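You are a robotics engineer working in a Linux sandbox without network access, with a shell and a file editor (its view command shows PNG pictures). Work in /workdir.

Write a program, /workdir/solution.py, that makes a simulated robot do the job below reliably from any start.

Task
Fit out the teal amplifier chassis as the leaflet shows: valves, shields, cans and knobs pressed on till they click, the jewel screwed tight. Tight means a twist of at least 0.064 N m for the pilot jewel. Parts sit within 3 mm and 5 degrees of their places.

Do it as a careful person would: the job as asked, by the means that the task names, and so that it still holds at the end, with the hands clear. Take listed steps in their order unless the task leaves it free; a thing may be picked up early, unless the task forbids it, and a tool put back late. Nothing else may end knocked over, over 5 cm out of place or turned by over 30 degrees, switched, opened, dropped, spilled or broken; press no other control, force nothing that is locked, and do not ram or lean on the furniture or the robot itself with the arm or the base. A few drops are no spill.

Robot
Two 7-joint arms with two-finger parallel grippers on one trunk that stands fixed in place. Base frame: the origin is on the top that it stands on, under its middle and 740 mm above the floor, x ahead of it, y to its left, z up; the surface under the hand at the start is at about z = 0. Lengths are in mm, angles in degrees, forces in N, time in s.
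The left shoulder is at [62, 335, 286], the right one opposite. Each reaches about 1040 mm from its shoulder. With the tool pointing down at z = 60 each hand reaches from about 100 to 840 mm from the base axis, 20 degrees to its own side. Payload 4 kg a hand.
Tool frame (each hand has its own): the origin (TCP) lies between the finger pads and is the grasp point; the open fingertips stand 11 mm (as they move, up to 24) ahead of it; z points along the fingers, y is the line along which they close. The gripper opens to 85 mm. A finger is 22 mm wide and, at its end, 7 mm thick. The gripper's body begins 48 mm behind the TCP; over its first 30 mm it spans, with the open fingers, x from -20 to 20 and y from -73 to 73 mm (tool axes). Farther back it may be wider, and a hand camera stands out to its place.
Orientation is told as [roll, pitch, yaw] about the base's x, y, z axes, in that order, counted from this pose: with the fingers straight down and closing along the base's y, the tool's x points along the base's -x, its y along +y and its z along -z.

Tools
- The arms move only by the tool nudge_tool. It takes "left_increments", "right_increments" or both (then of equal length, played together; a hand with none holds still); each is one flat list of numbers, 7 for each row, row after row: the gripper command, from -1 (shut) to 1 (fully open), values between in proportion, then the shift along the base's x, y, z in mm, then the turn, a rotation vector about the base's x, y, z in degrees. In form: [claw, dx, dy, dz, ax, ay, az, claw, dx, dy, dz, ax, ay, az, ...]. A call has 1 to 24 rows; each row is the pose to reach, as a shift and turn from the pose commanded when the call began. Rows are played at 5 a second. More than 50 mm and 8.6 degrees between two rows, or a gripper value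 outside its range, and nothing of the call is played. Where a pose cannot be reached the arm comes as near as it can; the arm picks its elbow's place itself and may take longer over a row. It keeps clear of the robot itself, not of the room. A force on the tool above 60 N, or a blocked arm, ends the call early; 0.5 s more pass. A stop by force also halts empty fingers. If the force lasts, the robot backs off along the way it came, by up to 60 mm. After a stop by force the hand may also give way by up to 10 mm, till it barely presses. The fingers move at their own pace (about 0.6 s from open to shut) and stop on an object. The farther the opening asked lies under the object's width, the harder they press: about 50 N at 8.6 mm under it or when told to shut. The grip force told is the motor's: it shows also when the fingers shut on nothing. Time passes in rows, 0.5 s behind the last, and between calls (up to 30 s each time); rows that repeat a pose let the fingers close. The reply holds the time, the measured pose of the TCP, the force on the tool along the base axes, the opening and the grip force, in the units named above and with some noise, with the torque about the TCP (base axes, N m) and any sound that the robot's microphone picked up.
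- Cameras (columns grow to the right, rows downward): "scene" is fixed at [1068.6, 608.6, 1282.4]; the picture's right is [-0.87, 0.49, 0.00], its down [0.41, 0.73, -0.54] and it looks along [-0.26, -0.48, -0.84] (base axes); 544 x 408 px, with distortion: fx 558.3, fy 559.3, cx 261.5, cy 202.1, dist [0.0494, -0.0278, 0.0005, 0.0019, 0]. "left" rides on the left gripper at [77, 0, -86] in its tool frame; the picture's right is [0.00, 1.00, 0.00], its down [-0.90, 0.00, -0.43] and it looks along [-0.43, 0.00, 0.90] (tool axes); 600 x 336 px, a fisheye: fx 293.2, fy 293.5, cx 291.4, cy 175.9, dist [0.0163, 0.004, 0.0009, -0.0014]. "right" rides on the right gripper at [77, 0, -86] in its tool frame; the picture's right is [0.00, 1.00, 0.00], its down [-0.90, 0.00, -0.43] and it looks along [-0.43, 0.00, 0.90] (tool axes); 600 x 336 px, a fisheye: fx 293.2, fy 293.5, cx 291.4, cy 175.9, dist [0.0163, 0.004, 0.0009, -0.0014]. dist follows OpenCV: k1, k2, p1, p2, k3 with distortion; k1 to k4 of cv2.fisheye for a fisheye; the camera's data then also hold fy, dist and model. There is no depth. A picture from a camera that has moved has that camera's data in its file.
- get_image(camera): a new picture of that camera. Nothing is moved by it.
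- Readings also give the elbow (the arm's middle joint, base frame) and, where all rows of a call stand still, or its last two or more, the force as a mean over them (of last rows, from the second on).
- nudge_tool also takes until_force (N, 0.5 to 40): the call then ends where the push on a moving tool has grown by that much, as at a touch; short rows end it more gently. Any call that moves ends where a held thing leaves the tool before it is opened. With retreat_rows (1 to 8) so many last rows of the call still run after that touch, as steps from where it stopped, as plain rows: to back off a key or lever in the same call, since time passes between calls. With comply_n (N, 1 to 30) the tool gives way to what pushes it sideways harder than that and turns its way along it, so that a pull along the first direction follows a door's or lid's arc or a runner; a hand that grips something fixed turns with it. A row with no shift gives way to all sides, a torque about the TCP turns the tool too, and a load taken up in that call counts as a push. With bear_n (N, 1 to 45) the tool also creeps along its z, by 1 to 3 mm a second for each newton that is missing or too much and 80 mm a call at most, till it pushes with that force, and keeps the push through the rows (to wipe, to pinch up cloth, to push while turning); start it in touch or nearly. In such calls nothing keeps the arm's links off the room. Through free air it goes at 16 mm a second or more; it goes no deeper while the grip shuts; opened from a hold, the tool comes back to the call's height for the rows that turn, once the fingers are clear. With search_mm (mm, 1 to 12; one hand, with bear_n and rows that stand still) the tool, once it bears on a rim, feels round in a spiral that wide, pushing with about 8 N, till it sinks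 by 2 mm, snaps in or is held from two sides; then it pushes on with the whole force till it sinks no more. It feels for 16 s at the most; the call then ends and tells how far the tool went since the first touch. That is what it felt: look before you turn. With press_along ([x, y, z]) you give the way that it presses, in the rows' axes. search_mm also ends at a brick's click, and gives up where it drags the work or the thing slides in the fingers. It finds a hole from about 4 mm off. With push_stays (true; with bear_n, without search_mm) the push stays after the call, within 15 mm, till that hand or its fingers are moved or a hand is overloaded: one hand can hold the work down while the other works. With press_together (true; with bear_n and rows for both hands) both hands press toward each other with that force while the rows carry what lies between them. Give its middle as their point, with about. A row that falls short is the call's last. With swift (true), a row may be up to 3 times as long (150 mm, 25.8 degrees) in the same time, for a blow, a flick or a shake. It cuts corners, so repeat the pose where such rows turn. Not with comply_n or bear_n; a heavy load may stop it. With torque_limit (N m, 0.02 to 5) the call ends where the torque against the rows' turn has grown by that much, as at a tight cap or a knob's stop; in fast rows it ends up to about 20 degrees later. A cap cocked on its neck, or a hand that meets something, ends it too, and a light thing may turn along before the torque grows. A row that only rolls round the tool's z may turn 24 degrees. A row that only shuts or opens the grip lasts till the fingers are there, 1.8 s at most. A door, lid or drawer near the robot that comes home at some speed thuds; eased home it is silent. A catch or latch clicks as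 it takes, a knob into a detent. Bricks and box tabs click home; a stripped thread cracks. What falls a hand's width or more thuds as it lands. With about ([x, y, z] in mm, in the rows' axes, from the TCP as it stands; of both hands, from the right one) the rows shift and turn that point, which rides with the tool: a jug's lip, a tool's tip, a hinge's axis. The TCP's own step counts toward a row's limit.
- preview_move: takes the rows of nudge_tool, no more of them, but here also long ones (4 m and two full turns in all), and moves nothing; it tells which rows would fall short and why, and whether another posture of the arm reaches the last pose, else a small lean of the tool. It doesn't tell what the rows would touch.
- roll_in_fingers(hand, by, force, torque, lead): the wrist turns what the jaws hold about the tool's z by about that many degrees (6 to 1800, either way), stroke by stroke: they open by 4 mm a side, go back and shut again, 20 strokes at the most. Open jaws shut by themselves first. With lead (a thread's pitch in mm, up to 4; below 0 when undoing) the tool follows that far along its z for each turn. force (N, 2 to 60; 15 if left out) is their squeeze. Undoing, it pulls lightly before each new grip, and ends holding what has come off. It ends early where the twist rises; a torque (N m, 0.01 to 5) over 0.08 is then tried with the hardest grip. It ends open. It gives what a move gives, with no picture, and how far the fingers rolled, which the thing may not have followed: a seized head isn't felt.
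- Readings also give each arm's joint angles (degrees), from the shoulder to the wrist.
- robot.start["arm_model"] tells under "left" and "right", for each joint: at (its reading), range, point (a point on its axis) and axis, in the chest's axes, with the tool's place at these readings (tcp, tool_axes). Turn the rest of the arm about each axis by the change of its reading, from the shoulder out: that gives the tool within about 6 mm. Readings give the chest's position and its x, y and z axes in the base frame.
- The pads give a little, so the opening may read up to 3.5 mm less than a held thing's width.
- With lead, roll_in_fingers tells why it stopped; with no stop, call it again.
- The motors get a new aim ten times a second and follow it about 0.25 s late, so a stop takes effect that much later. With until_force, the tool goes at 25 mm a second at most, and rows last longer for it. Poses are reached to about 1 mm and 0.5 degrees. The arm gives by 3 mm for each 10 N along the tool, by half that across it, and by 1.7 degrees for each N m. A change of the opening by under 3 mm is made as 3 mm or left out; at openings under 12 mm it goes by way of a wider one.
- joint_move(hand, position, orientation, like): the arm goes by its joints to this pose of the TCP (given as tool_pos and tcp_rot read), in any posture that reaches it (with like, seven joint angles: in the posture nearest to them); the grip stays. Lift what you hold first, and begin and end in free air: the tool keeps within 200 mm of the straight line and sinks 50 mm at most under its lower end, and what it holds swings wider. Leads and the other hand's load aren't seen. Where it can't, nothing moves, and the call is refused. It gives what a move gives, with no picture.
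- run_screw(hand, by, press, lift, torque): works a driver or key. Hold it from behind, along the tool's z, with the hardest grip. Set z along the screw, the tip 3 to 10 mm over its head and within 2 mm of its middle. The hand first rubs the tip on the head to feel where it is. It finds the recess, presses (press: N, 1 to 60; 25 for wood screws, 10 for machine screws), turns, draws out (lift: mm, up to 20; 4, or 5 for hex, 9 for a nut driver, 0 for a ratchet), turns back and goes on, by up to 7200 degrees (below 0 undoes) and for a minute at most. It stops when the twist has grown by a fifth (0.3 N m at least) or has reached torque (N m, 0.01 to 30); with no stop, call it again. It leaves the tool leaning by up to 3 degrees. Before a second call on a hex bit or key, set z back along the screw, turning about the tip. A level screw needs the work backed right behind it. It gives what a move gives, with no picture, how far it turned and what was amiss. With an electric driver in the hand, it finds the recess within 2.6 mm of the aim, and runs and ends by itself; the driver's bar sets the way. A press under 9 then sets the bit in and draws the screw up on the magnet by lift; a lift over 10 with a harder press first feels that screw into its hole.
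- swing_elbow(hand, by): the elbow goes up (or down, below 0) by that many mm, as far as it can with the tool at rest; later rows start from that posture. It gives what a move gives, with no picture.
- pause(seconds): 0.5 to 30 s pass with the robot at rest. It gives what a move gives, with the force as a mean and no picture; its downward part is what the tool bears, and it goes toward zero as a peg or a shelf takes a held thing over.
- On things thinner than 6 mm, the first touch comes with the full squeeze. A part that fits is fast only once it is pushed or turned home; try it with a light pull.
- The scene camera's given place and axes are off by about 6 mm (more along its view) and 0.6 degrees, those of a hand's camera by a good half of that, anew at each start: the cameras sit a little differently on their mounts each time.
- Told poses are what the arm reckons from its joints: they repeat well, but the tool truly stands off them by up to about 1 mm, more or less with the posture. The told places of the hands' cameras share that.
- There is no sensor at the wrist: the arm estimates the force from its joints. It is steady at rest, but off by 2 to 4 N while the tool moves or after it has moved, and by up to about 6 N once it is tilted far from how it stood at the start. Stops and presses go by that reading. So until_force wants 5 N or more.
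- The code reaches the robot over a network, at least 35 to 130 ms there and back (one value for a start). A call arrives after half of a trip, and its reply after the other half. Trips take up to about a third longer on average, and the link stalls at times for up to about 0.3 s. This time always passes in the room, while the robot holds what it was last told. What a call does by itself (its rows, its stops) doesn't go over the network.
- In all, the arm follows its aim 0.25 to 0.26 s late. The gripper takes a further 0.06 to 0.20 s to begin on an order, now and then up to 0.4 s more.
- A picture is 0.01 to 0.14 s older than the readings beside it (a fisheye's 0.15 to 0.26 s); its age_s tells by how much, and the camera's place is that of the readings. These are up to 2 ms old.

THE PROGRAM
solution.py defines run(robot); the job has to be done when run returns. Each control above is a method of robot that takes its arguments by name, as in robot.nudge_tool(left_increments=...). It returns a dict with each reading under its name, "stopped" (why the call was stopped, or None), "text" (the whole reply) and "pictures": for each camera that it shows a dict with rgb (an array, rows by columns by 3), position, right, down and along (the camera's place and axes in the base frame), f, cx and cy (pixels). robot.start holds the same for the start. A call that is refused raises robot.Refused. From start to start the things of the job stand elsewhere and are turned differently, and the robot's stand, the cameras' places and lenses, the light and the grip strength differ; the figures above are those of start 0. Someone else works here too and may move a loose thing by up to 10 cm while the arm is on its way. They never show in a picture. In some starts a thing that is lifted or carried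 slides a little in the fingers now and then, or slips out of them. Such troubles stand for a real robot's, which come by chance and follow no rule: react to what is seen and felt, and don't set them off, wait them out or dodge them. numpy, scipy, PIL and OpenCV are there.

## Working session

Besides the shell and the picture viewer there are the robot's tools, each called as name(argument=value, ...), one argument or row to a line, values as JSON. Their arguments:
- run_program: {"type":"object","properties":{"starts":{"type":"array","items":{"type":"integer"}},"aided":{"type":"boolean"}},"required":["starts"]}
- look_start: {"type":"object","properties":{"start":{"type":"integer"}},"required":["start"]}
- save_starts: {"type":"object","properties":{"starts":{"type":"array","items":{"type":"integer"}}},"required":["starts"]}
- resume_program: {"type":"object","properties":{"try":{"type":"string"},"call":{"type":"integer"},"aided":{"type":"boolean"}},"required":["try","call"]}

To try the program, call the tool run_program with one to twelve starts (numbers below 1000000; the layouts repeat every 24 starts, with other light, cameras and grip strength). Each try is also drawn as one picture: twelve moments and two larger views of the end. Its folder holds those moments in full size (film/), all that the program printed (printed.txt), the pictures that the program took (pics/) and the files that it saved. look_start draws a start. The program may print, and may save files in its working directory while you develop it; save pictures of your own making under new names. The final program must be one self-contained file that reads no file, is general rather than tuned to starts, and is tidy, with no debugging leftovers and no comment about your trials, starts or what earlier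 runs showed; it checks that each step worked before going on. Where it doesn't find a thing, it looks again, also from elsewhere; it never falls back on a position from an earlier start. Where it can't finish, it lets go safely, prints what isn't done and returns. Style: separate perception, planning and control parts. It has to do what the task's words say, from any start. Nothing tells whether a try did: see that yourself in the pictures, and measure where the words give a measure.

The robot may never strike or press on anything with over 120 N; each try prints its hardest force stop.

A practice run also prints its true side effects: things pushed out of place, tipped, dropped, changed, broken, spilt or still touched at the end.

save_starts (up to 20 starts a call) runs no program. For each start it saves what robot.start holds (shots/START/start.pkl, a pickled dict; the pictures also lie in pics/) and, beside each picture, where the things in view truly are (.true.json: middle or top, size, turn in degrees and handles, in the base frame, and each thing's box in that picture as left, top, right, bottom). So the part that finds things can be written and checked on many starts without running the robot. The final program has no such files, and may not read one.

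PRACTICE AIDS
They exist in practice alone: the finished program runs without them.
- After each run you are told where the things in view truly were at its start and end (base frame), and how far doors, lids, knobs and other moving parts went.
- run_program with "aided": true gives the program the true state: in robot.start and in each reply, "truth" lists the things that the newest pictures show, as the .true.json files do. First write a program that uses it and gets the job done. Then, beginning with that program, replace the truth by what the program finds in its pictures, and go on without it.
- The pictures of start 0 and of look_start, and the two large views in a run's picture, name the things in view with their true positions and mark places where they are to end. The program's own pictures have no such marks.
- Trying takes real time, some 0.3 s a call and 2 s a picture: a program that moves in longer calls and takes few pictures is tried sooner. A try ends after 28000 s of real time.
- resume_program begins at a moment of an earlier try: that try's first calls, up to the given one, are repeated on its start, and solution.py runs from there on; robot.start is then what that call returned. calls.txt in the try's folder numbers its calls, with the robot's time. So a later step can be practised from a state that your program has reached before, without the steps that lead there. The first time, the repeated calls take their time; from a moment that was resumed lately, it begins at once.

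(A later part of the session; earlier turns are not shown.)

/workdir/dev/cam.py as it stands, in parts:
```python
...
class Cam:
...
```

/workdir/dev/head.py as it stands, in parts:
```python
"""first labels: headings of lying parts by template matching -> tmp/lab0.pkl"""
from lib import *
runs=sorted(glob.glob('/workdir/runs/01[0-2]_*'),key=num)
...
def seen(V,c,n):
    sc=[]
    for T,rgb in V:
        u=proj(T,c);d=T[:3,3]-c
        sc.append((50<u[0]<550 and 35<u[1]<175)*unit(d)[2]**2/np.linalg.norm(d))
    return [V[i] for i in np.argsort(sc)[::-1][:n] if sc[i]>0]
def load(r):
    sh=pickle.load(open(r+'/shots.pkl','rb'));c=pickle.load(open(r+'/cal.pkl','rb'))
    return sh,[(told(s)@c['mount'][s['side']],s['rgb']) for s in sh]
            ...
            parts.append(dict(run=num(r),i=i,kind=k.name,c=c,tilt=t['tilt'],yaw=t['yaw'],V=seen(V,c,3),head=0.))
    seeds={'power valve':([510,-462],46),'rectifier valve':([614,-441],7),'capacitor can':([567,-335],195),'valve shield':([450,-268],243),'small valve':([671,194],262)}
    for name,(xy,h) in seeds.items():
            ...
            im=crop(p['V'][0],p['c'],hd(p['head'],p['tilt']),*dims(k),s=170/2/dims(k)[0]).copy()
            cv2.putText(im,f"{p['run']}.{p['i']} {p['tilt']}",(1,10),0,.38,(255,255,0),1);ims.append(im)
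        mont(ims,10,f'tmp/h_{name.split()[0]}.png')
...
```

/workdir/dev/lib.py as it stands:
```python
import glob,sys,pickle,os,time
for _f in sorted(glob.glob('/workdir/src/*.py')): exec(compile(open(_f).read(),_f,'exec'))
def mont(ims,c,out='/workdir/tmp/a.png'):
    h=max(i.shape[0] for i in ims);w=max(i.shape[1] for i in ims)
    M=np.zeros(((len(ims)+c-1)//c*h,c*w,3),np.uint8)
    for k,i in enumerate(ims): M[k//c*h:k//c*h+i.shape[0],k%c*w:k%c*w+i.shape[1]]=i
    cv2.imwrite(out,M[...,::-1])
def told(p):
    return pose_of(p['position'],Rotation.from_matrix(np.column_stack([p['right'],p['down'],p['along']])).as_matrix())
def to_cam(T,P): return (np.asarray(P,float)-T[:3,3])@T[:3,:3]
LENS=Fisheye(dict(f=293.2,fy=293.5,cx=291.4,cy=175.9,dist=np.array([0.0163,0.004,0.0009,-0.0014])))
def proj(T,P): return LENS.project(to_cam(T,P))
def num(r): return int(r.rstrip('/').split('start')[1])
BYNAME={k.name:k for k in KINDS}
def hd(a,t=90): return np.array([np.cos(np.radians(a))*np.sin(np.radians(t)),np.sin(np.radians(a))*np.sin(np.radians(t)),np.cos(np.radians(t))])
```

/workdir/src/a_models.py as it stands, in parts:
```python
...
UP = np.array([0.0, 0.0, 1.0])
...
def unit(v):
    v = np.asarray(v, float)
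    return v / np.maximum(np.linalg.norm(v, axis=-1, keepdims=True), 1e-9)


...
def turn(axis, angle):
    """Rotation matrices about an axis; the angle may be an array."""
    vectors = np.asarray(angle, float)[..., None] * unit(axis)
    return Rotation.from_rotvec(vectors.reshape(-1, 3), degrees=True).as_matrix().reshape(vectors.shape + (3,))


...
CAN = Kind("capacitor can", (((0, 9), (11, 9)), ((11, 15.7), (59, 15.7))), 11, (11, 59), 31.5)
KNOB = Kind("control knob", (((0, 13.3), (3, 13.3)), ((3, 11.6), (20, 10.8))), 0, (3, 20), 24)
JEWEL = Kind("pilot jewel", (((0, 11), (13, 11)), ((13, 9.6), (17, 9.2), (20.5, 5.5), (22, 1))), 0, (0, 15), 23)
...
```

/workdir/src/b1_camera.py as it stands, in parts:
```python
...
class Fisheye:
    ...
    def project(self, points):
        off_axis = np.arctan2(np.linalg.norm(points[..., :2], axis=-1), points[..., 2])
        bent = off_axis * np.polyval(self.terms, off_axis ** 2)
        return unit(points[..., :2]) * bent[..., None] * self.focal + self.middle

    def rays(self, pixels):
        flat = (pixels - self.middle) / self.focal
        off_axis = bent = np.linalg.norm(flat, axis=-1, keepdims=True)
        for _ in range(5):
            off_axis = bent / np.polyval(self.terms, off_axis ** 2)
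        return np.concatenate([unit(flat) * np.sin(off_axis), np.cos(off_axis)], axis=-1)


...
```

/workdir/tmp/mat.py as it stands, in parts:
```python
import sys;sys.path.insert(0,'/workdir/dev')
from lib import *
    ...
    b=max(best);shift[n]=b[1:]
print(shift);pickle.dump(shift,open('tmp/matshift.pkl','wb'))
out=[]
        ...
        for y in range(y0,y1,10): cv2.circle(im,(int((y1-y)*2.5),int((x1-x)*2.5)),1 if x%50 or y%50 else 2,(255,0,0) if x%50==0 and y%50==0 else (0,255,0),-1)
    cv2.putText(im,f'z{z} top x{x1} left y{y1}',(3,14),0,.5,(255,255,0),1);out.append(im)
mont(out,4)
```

View /workdir/tmp/a.png

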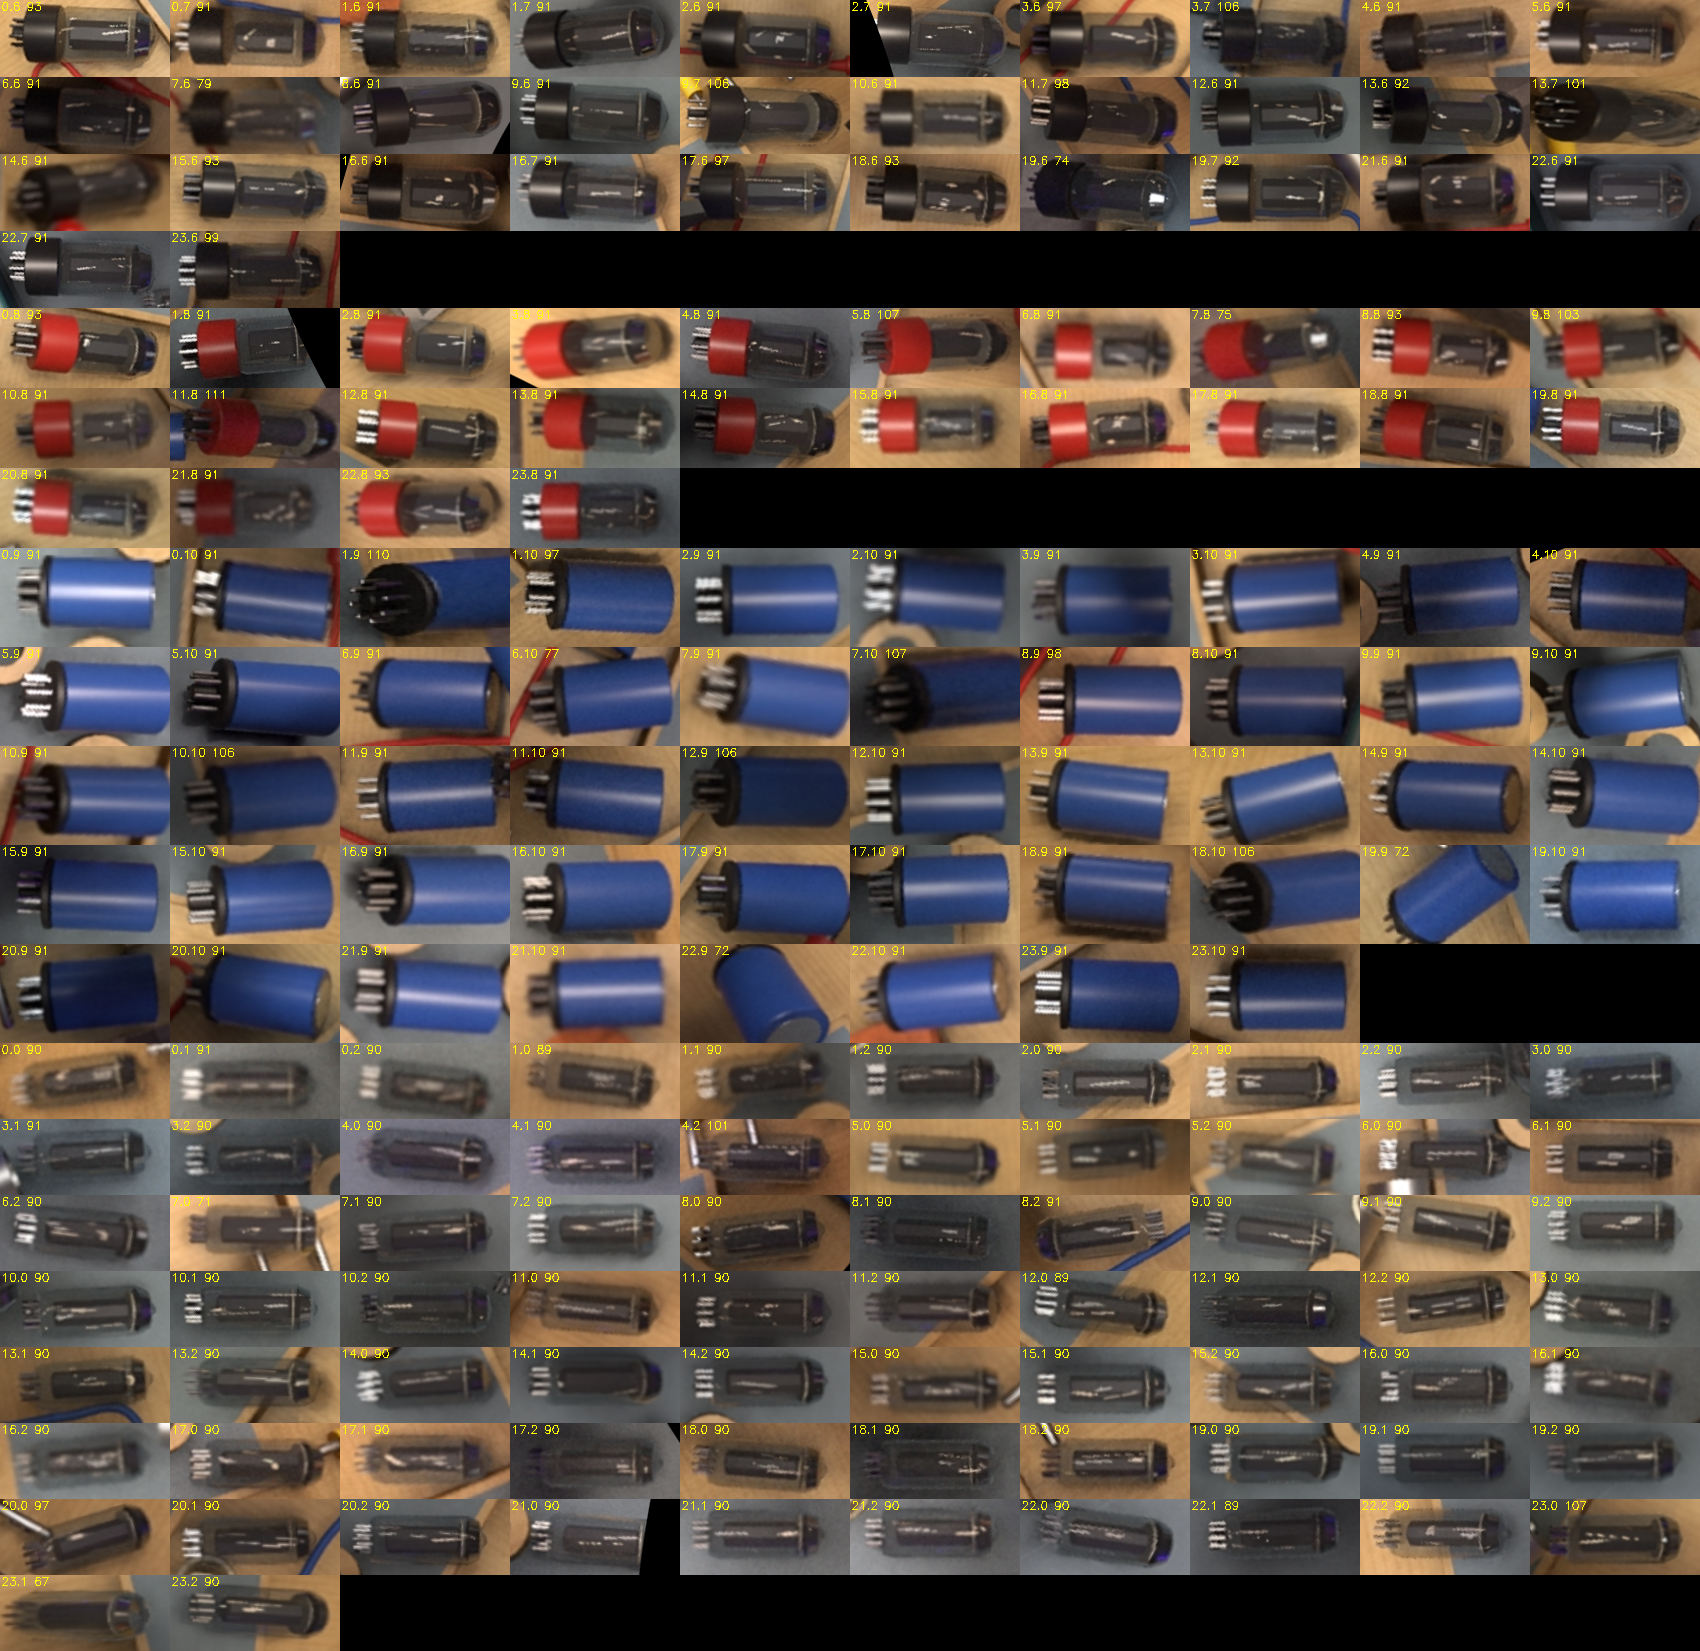

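```bash
cd /workdir && cat > tmp/shs.py <<'E'
import sys;sys.path.insert(0,'/workdir/dev')
from head import *
parts=pickle.load(open('tmp/lab0.pkl','rb'));ims=[]
for r in runs:
    sh,V=load(r)
    for p in parts:
        if p['run']!=num(r) or p['kind']!='valve shield' or p['tilt']<30: continue
        a=hd(p['head'],p['tilt']);two=[]
        for sg in(-1,1):
            e=p['c']+sg*31*a
            def sc(v):
                u=proj(v[0],e);d=v[0][:3,3]-e
                return (20<u[0]<580 and 15<u[1]<195)*(unit(d)@a*sg+.05)/np.linalg.norm(d)**.7
            v=max(V,key=sc);T=v[0];n=unit(T[:3,3]-e);ex=unit(a-n*(a@n));ey=np.cross(ex,n)
            gx,gy=np.meshgrid(np.arange(-22,22,.5),np.arange(-20,20,.5))
            im=cv2.remap(v[1],proj(T,e+gx[...,None]*ex+gy[...,None]*ey).astype('f4'),None,cv2.INTER_CUBIC)
            two.append((255*(im/255.)**.7).astype('u1'))
        im=np.pad(np.hstack(two),((0,4),(0,10),(0,0)));cv2.putText(im,f"{p['run']}.{p['i']}",(70,10),0,.42,(255,255,0),1);ims.append(im)
mont(ims,8)
E
python3 tmp/shs.py
```

```text
(no output)
```

View /workdir/tmp/a.png

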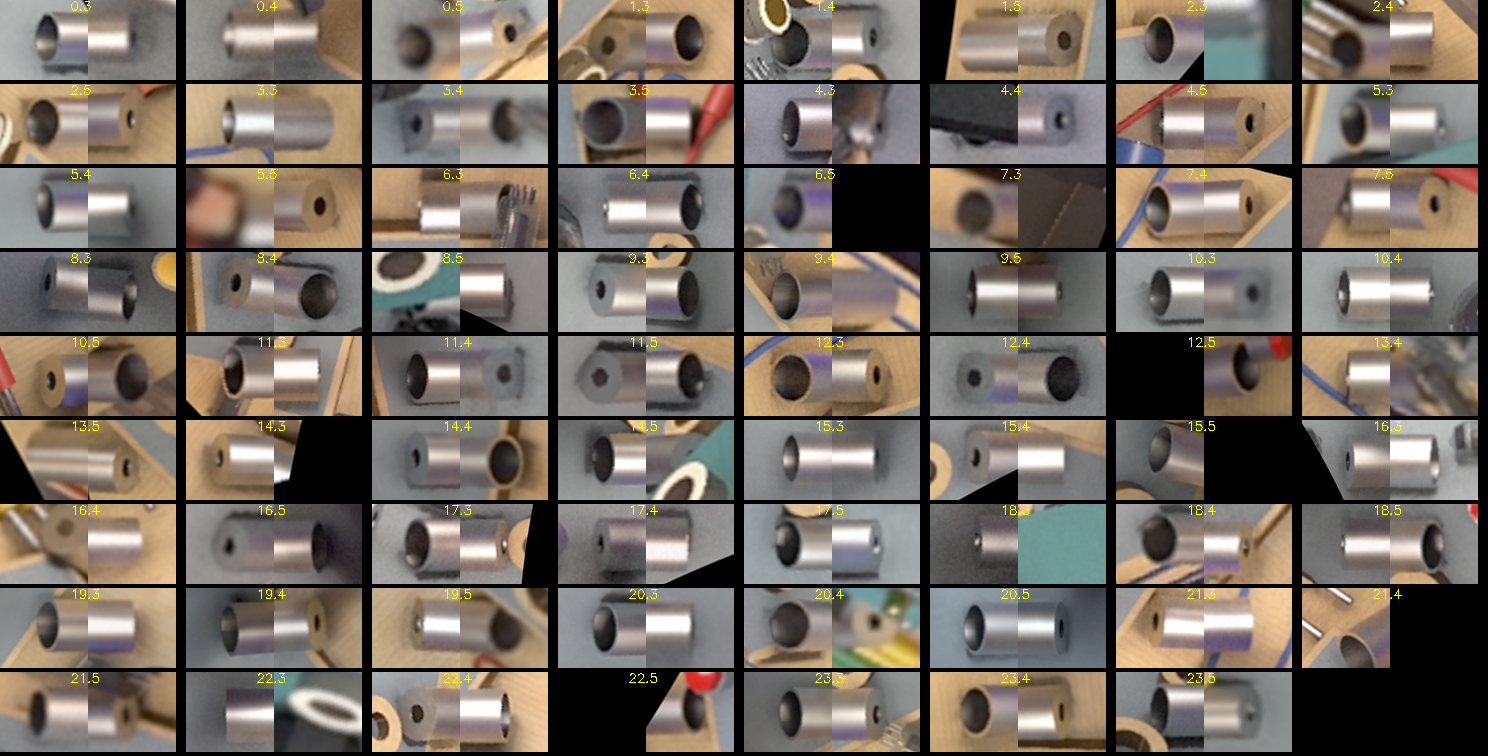

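```bash
cd /workdir && cat > tmp/jew.py <<'E'
import sys;sys.path.insert(0,'/workdir/dev')
from head import *
parts=pickle.load(open('tmp/lab0.pkl','rb'));shift=pickle.load(open('tmp/matshift.pkl','rb'));ims=[];out={}
for r in runs:
    sh,V=load(r);n=num(r);R=[]
    rv=[p for p in parts if p['run']==n and p['kind']=='rectifier valve'][0];base=rv['c']-18*hd(rv['head'],rv['tilt'])
    for T,rgb in V:
        f=rgb.astype('f4');m=((f[...,0]>2.6*f[...,1]+15)&(f[...,0]>2.2*f[...,2])).astype('u1')
        m=cv2.morphologyEx(cv2.morphologyEx(m,cv2.MORPH_CLOSE,np.ones((3,3))),cv2.MORPH_OPEN,np.ones((3,3)))
        k,lab,st,ce=cv2.connectedComponentsWithStats(m)
        for j in range(1,k):
            d=T[:3,:3]@LENS.rays(ce[j])
            if d[2]>-.4: continue
            t=(18-T[2,3])/d[2];p=T[:3,3]+t*d;s=t/293;area=st[j,4]*s*s;ext=max(st[j,2:4])*s
            if 60<area<380 and ext<25 and np.linalg.norm(p-base)>20 and 300<p[0]<880 and abs(p[1])<540: R.append((T[:3,3],d,p))
    P=np.array([x[2] for x in R]);D=np.linalg.norm(P[:,None]-P,axis=-1)<12;g=np.flatnonzero(D[D.sum(1).argmax()])
    A=sum(np.eye(3)-np.outer(R[i][1],R[i][1]) for i in g);b=sum((np.eye(3)-np.outer(R[i][1],R[i][1]))@R[i][0] for i in g)
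    c=np.linalg.solve(A,b);out[n]=c;two=[]
    for v in (seen(V,c,2)*2)[:2]:
        gy,gx=np.meshgrid(np.arange(27,-27,-.5),np.arange(27,-27,-.5))
        two.append(cv2.remap(v[1],proj(v[0],c+np.stack([gx,gy,0*gx],-1)).astype('f4'),None,cv2.INTER_CUBIC))
    im=np.pad(np.hstack(two),((0,4),(0,10),(0,0)));cv2.putText(im,f"{n} n{len(g)} z{c[2]:.0f}",(1,10),0,.42,(255,255,0),1);ims.append(im)
    for p in parts:
        if p['run']==n and p['kind']=='control knob' and p['tilt']>3:
            p['ims']=[cv2.remap(v[1],proj(v[0],p['c']+np.stack([gx,gy,0*gx],-1)).astype('f4'),None,cv2.INTER_CUBIC) for v in (seen(V,p['c'],2)*2)[:2]]
for p in parts:
    if 'ims' in p:
        im=np.pad(np.hstack(p['ims']),((0,4),(0,10),(0,0)));cv2.putText(im,f"{p['run']}.{p['i']} t{p['tilt']} y{p['yaw']:.0f}",(1,10),0,.42,(0,0,255),1);ims.append(im)
mont(ims,7);pickle.dump(out,open('tmp/jewel0.pkl','wb'))
E
python3 tmp/jew.py
```

```text
(no output)
```

View /workdir/tmp/a.png

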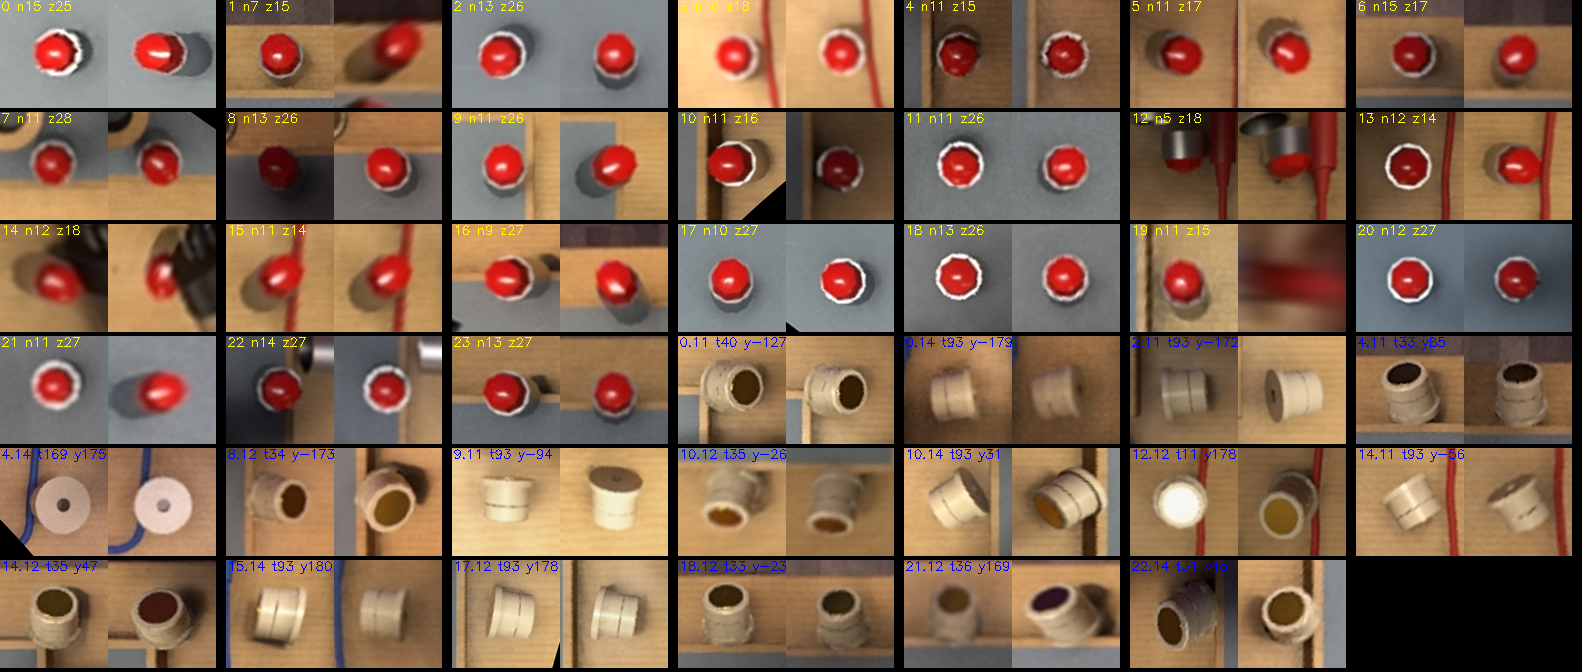

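```bash
cd /workdir && cat > tmp/lf.py <<'E'
import sys;sys.path.insert(0,'/workdir/dev')
from head import *
ims=[]
for n in(6,12,2):
    s=pickle.load(open(f'shots/{n}/start.pkl','rb'))['pictures']
    ims+=[s['scene']['rgb'],s['left']['rgb'],s['right']['rgb']]
mont(ims,3)
E
python3 tmp/lf.py; grep -l leaflet -r shots/0/*.json shots/0/* 2>/dev/null | head -3
```

```text
(no output)
```

View /workdir/tmp/a.png

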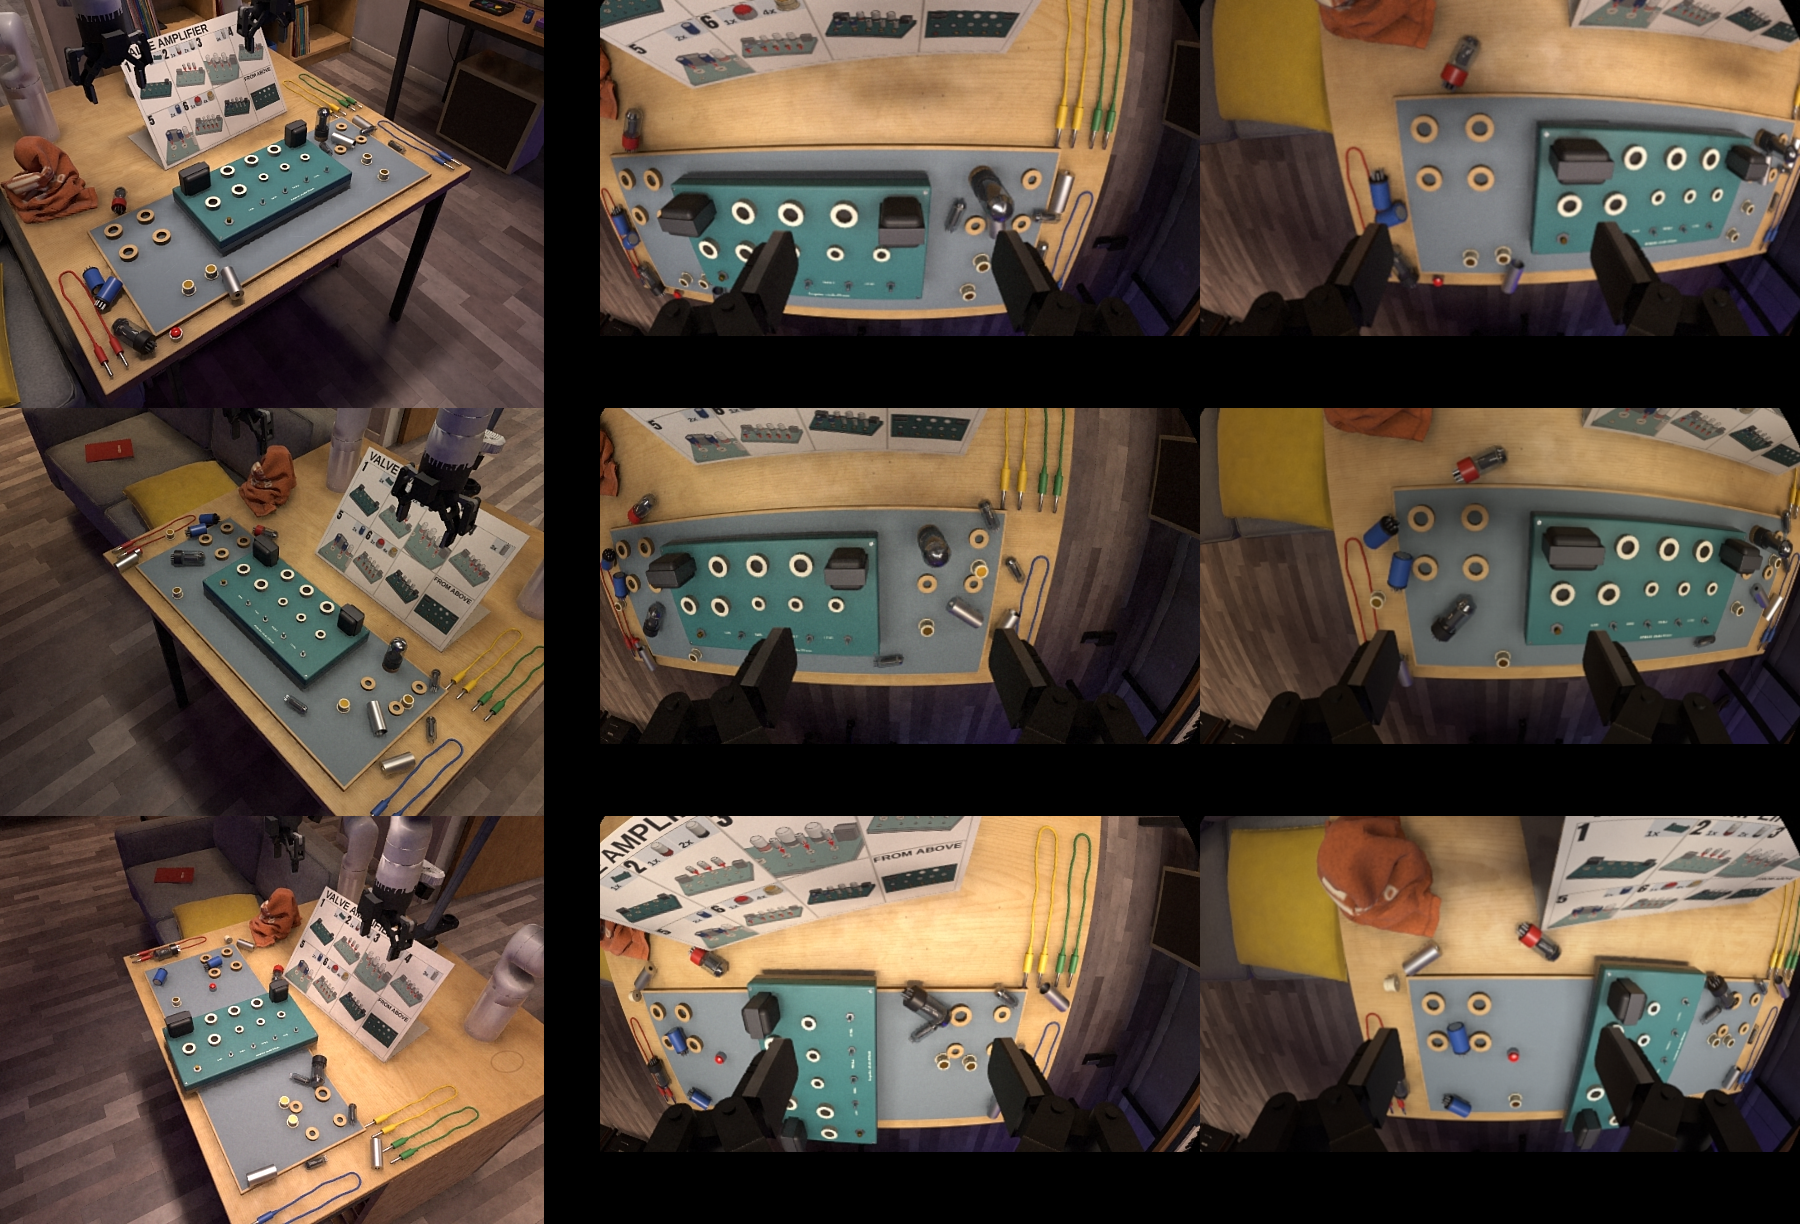

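```bash
cd /workdir && cat > tmp/lf2.py <<'E'
import sys;sys.path.insert(0,'/workdir/dev')
from head import *
from cam import Cam
np.set_printoptions(suppress=True,precision=1)
def corners(x):
    R=turn(UP,x[2]);w,L,a=x[3:]
    return np.array([[-L*np.sin(np.radians(a))*u,s*w/2,L*np.cos(np.radians(a))*u] for u in(1,0) for s in(-1,1)])@R.T+[x[0],x[1],0]
for n,px in((2,[(325,70),(455,147),(281,166),(388,246)]),(12,[(370,22),(531,124),(315,146),(446,245)])):
    c=Cam(pickle.load(open(f'shots/{n}/start.pkl','rb'))['pictures']['scene'])
    r=least_squares(lambda x:(c.proj(corners(x))-px).ravel(),[400,0,0,420,300,20]);print(r.x,r.fun)
shift=pickle.load(open('tmp/matshift.pkl','rb'))
# cloth: carve with the scene cameras + hand cameras
g=np.stack(np.meshgrid(np.arange(150,480,6.),np.arange(-520,-230,6.),np.arange(3,220,6.),indexing='ij'),-1);yes=0;tot=0
def orange(rgb):
    f=rgb.astype('f4')+4;return ((f[...,0]>1.75*f[...,1])&(f[...,0]>2.2*f[...,2])).astype('u1')
for n in range(24):
    P=g+[*shift[n],0]
    for k,p in pickle.load(open(f'shots/{n}/start.pkl','rb'))['pictures'].items():
        if k=='left': continue
        uv=Cam(p).proj(P).round().astype(int);h,w=p['rgb'].shape[:2];m=cv2.morphologyEx(orange(p['rgb']),cv2.MORPH_CLOSE,np.ones((7,7)))
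        ok=(uv[...,0]>=0)&(uv[...,0]<w)&(uv[...,1]>=0)&(uv[...,1]<h)
        yes=yes+ok*m[uv[...,1].clip(0,h-1),uv[...,0].clip(0,w-1)];tot=tot+ok
occ=(yes>.75*tot)&(tot>6)
for k in range(0,g.shape[2],3):
    q=g[:,:,k][occ[:,:,k]]
    if len(q): print(q[0,2],q.min(0)[:2],q.max(0)[:2],len(q))
pickle.dump(g[occ],open('tmp/cloth.pkl','wb'))
out=[]
for (x0,x1,y0,y1) in((380,510,350,510),(710,840,350,510),(710,840,-490,-330)):
    gy,gx=np.meshgrid(np.arange(y1,y0,-.5),np.arange(x1,x0,-.5));a=0;w=0
    for r in runs[::2]:
        sh,V=load(r);dx,dy=shift[num(r)];P=np.stack([gx+dx,gy+dy,gx*0+6.5],-1)
        for T,rgb in V:
            if np.linalg.norm(P[130,160]-T[:3,3])>280: continue
            uv=proj(T,P).astype('f4');k=((uv[...,1]>0)&(uv[...,1]<195)&(uv[...,0]>20)&(uv[...,0]<580))[...,None]
            a=a+k*cv2.remap(rgb,uv,None,cv2.INTER_LINEAR).astype('f4');w=w+k
    im=cv2.resize((a/np.maximum(w,1)).astype('u1'),None,fx=2,fy=2)
    for x in range(x0,x1,10):
        for y in range(y0,y1,10): cv2.circle(im,(int((y1-y)*4),int((x1-x)*4)),1 if x%50 or y%50 else 2,(255,0,0) if x%50==0 and y%50==0 else (255,255,255),-1)
    cv2.putText(im,f'top x{x1} left y{y1}',(3,14),0,.5,(255,255,0),1);out.append(im)
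mont(out,3)
E
python3 tmp/lf2.py
```

```text
[430.1 120.3  15.3 402.7 302.   28.2] [-0.9  1.4  0.9 -1.   1.  -1.1 -1.   0.8]
[330.7  61.3  -3.  433.3 332.7  19.7] [-2.9  3.5  2.8 -2.2  3.2 -2.5 -3.3  1.4]
3.0 [ 162. -520.] [ 408. -316.] 664
21.0 [ 174. -514.] [ 408. -310.] 648
39.0 [ 192. -502.] [ 408. -310.] 579
57.0 [ 222. -460.] [ 402. -316.] 466
75.0 [ 228. -448.] [ 396. -316.] 412
93.0 [ 234. -436.] [ 390. -316.] 341
111.0 [ 246. -424.] [ 384. -316.] 245
129.0 [ 264. -418.] [ 372. -334.] 153
147.0 [ 282. -400.] [ 360. -340.] 65
```

View /workdir/tmp/a.png

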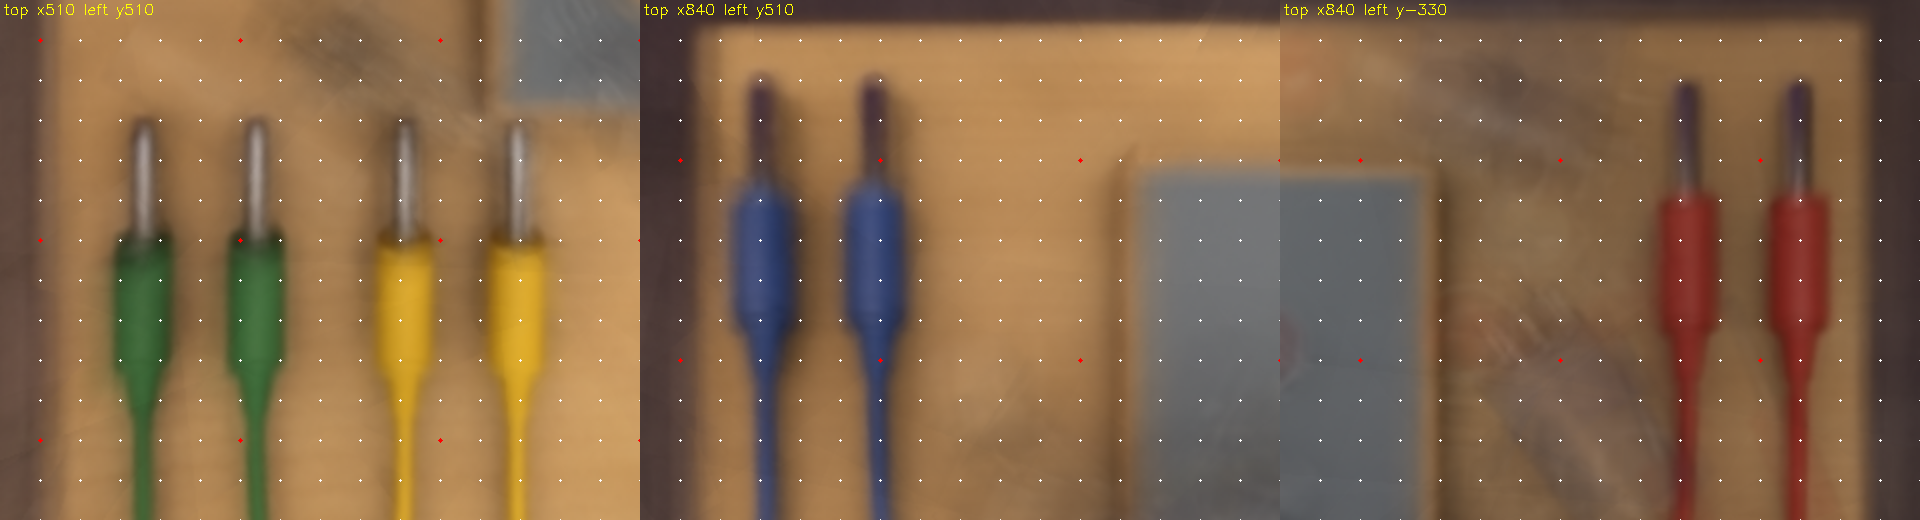

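```bash
cd /workdir && cat > tmp/lf3.py <<'E'
import sys;sys.path.insert(0,'/workdir/dev')
from head import *
from scipy.optimize import minimize
np.set_printoptions(suppress=True,precision=1)
shift=pickle.load(open('tmp/matshift.pkl','rb'));out={}
def sheet(x,s,u):
    a=np.radians(x[5]);return np.stack([-u*np.sin(a),s,u*np.cos(a)],-1)@turn(UP,x[2]).T+[x[0],x[1],0]
def edge(x,d):
    w,L=x[3]/2-d,x[4]-d;t=np.linspace(.05,.95,10)
    return sheet(x,np.r_[(2*t-1)*w,(2*t-1)*w*.9,t*0+w,t*0-w],np.r_[t*0+d,t*0+d,t*L*.9,t*L*.9])
for r in runs:
    sh,V=load(r);n=num(r);dx,dy=shift[n]
    Ts=np.array([T for T,_ in V]);F=[]
    for T,rgb in V:
        f=cv2.GaussianBlur(rgb,(0,0),1).astype('f4')+6;F.append(np.clip((f[...,2]/f[...,0]-.55)*5,0,1)*np.clip(f.mean(-1)/90,0,1))
    F=np.array(F);idx=np.arange(len(V))[:,None]
    def samp(P):
        uv=LENS.project((P-Ts[:,None,:3,3])@Ts[:,:3,:3]);ok=(uv[...,0]>5)&(uv[...,0]<594)&(uv[...,1]>1)&(uv[...,1]<200)
        u=uv.round().astype(int);return F[idx,u[...,1].clip(0,335),u[...,0].clip(0,599)],ok
    def score(x,d):
        a,o=samp(edge(x,d));b,p=samp(edge(x,-d));return -((a-b)*(o&p)).sum()
    best=min(([x+dx,y+dy,a,420,297,24] for x in range(340,480,15) for y in range(-90,200,20) for a in range(-21,22,6)),key=lambda x:score(x,14))
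    x=np.array(best,float)
    for d in(9,5,3):
        x[:3]=minimize(lambda y:score(np.r_[y,x[3:]],d),x[:3],method='Nelder-Mead',options=dict(initial_simplex=x[:3]+np.vstack([np.zeros(3),np.diag([6,8,3])]),xatol=.2,fatol=.05)).x
    y=minimize(lambda y:score(y,3),x,method='Nelder-Mead',options=dict(initial_simplex=x+np.vstack([np.zeros(6),np.diag([3,4,1,8,1,3])]),xatol=.2,fatol=.05)).x
    print(n,x[:3]-[dx,dy,0],y[3:],round(score(x,3)),round(score(y,3)));out[n]=y
pickle.dump(out,open('tmp/leaflet.pkl','wb'))
E
time python3 tmp/lf3.py
```

```text
0 [366.4   6.4  -6.5] [425.4 296.6  27.9] -87 -97
1 [403.9  10.8   0.2] [420.8 296.7  27.9] -81 -97
2 [362.7  49.8  11. ] [424.6 295.9  27.2] -121 -133
3 [377.8  35.2   2.4] [423.4 296.9  27.8] -123 -128
4 [393.3  76.5  -3.2] [420.1 297.4  25.6] -137 -139
5 [396.1  93.7  -3.1] [420.1 296.1  29.1] -129 -164
6 [372.7  79.5   4.4] [420.4 296.9  28.2] -115 -124
7 [393.3 125.9  13.7] [424.7 296.2  28.4] -110 -128
8 [374.3 112.5  12.1] [420.6 297.   26.8] -136 -140
9 [351.1  17.1   7.8] [422.  297.4  24.6] -67 -68
10 [436.1 127.8  -0.3] [421.  296.2  28.1] -131 -151
11 [380.3  26.9 -21. ] [414.5 297.9  24.9] -80 -81
12 [398.1 107.8  -1.3] [420.4 297.   27.3] -141 -156
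13 [394.8 120.5  10.6] [420.6 296.8  27.4] -140 -151
14 [360.9 104.4  17. ] [419.9 297.3  25.9] -88 -92
15 [409.8  12.7  -3. ] [421.2 296.2  28.3] -125 -135
16 [373.1 -77.6  -1.5] [424.  295.8  28.1] -97 -104
17 [364.4  73.   -0.3] [422.1 297.   26.9] -100 -106
18 [391.9  45.3  -0.9] [421.8 296.9  28.1] -172 -190
19 [362.6  26.1  -3.8] [426.3 296.7  26.3] -115 -120
20 [384.6  29.7  -0.8] [423.3 296.   27.3] -130 -141
21 [397.   63.9 -11.5] [420.6 296.9  25.8] -155 -159
22 [353.2  31.3  14.3] [425.3 296.4  25.4] -98 -103
23 [397.8   3.5  -9.3] [421.4 296.5  27.4] -123 -138
real	0m26.016s
user	0m26.043s
sys	0m0.381s
```

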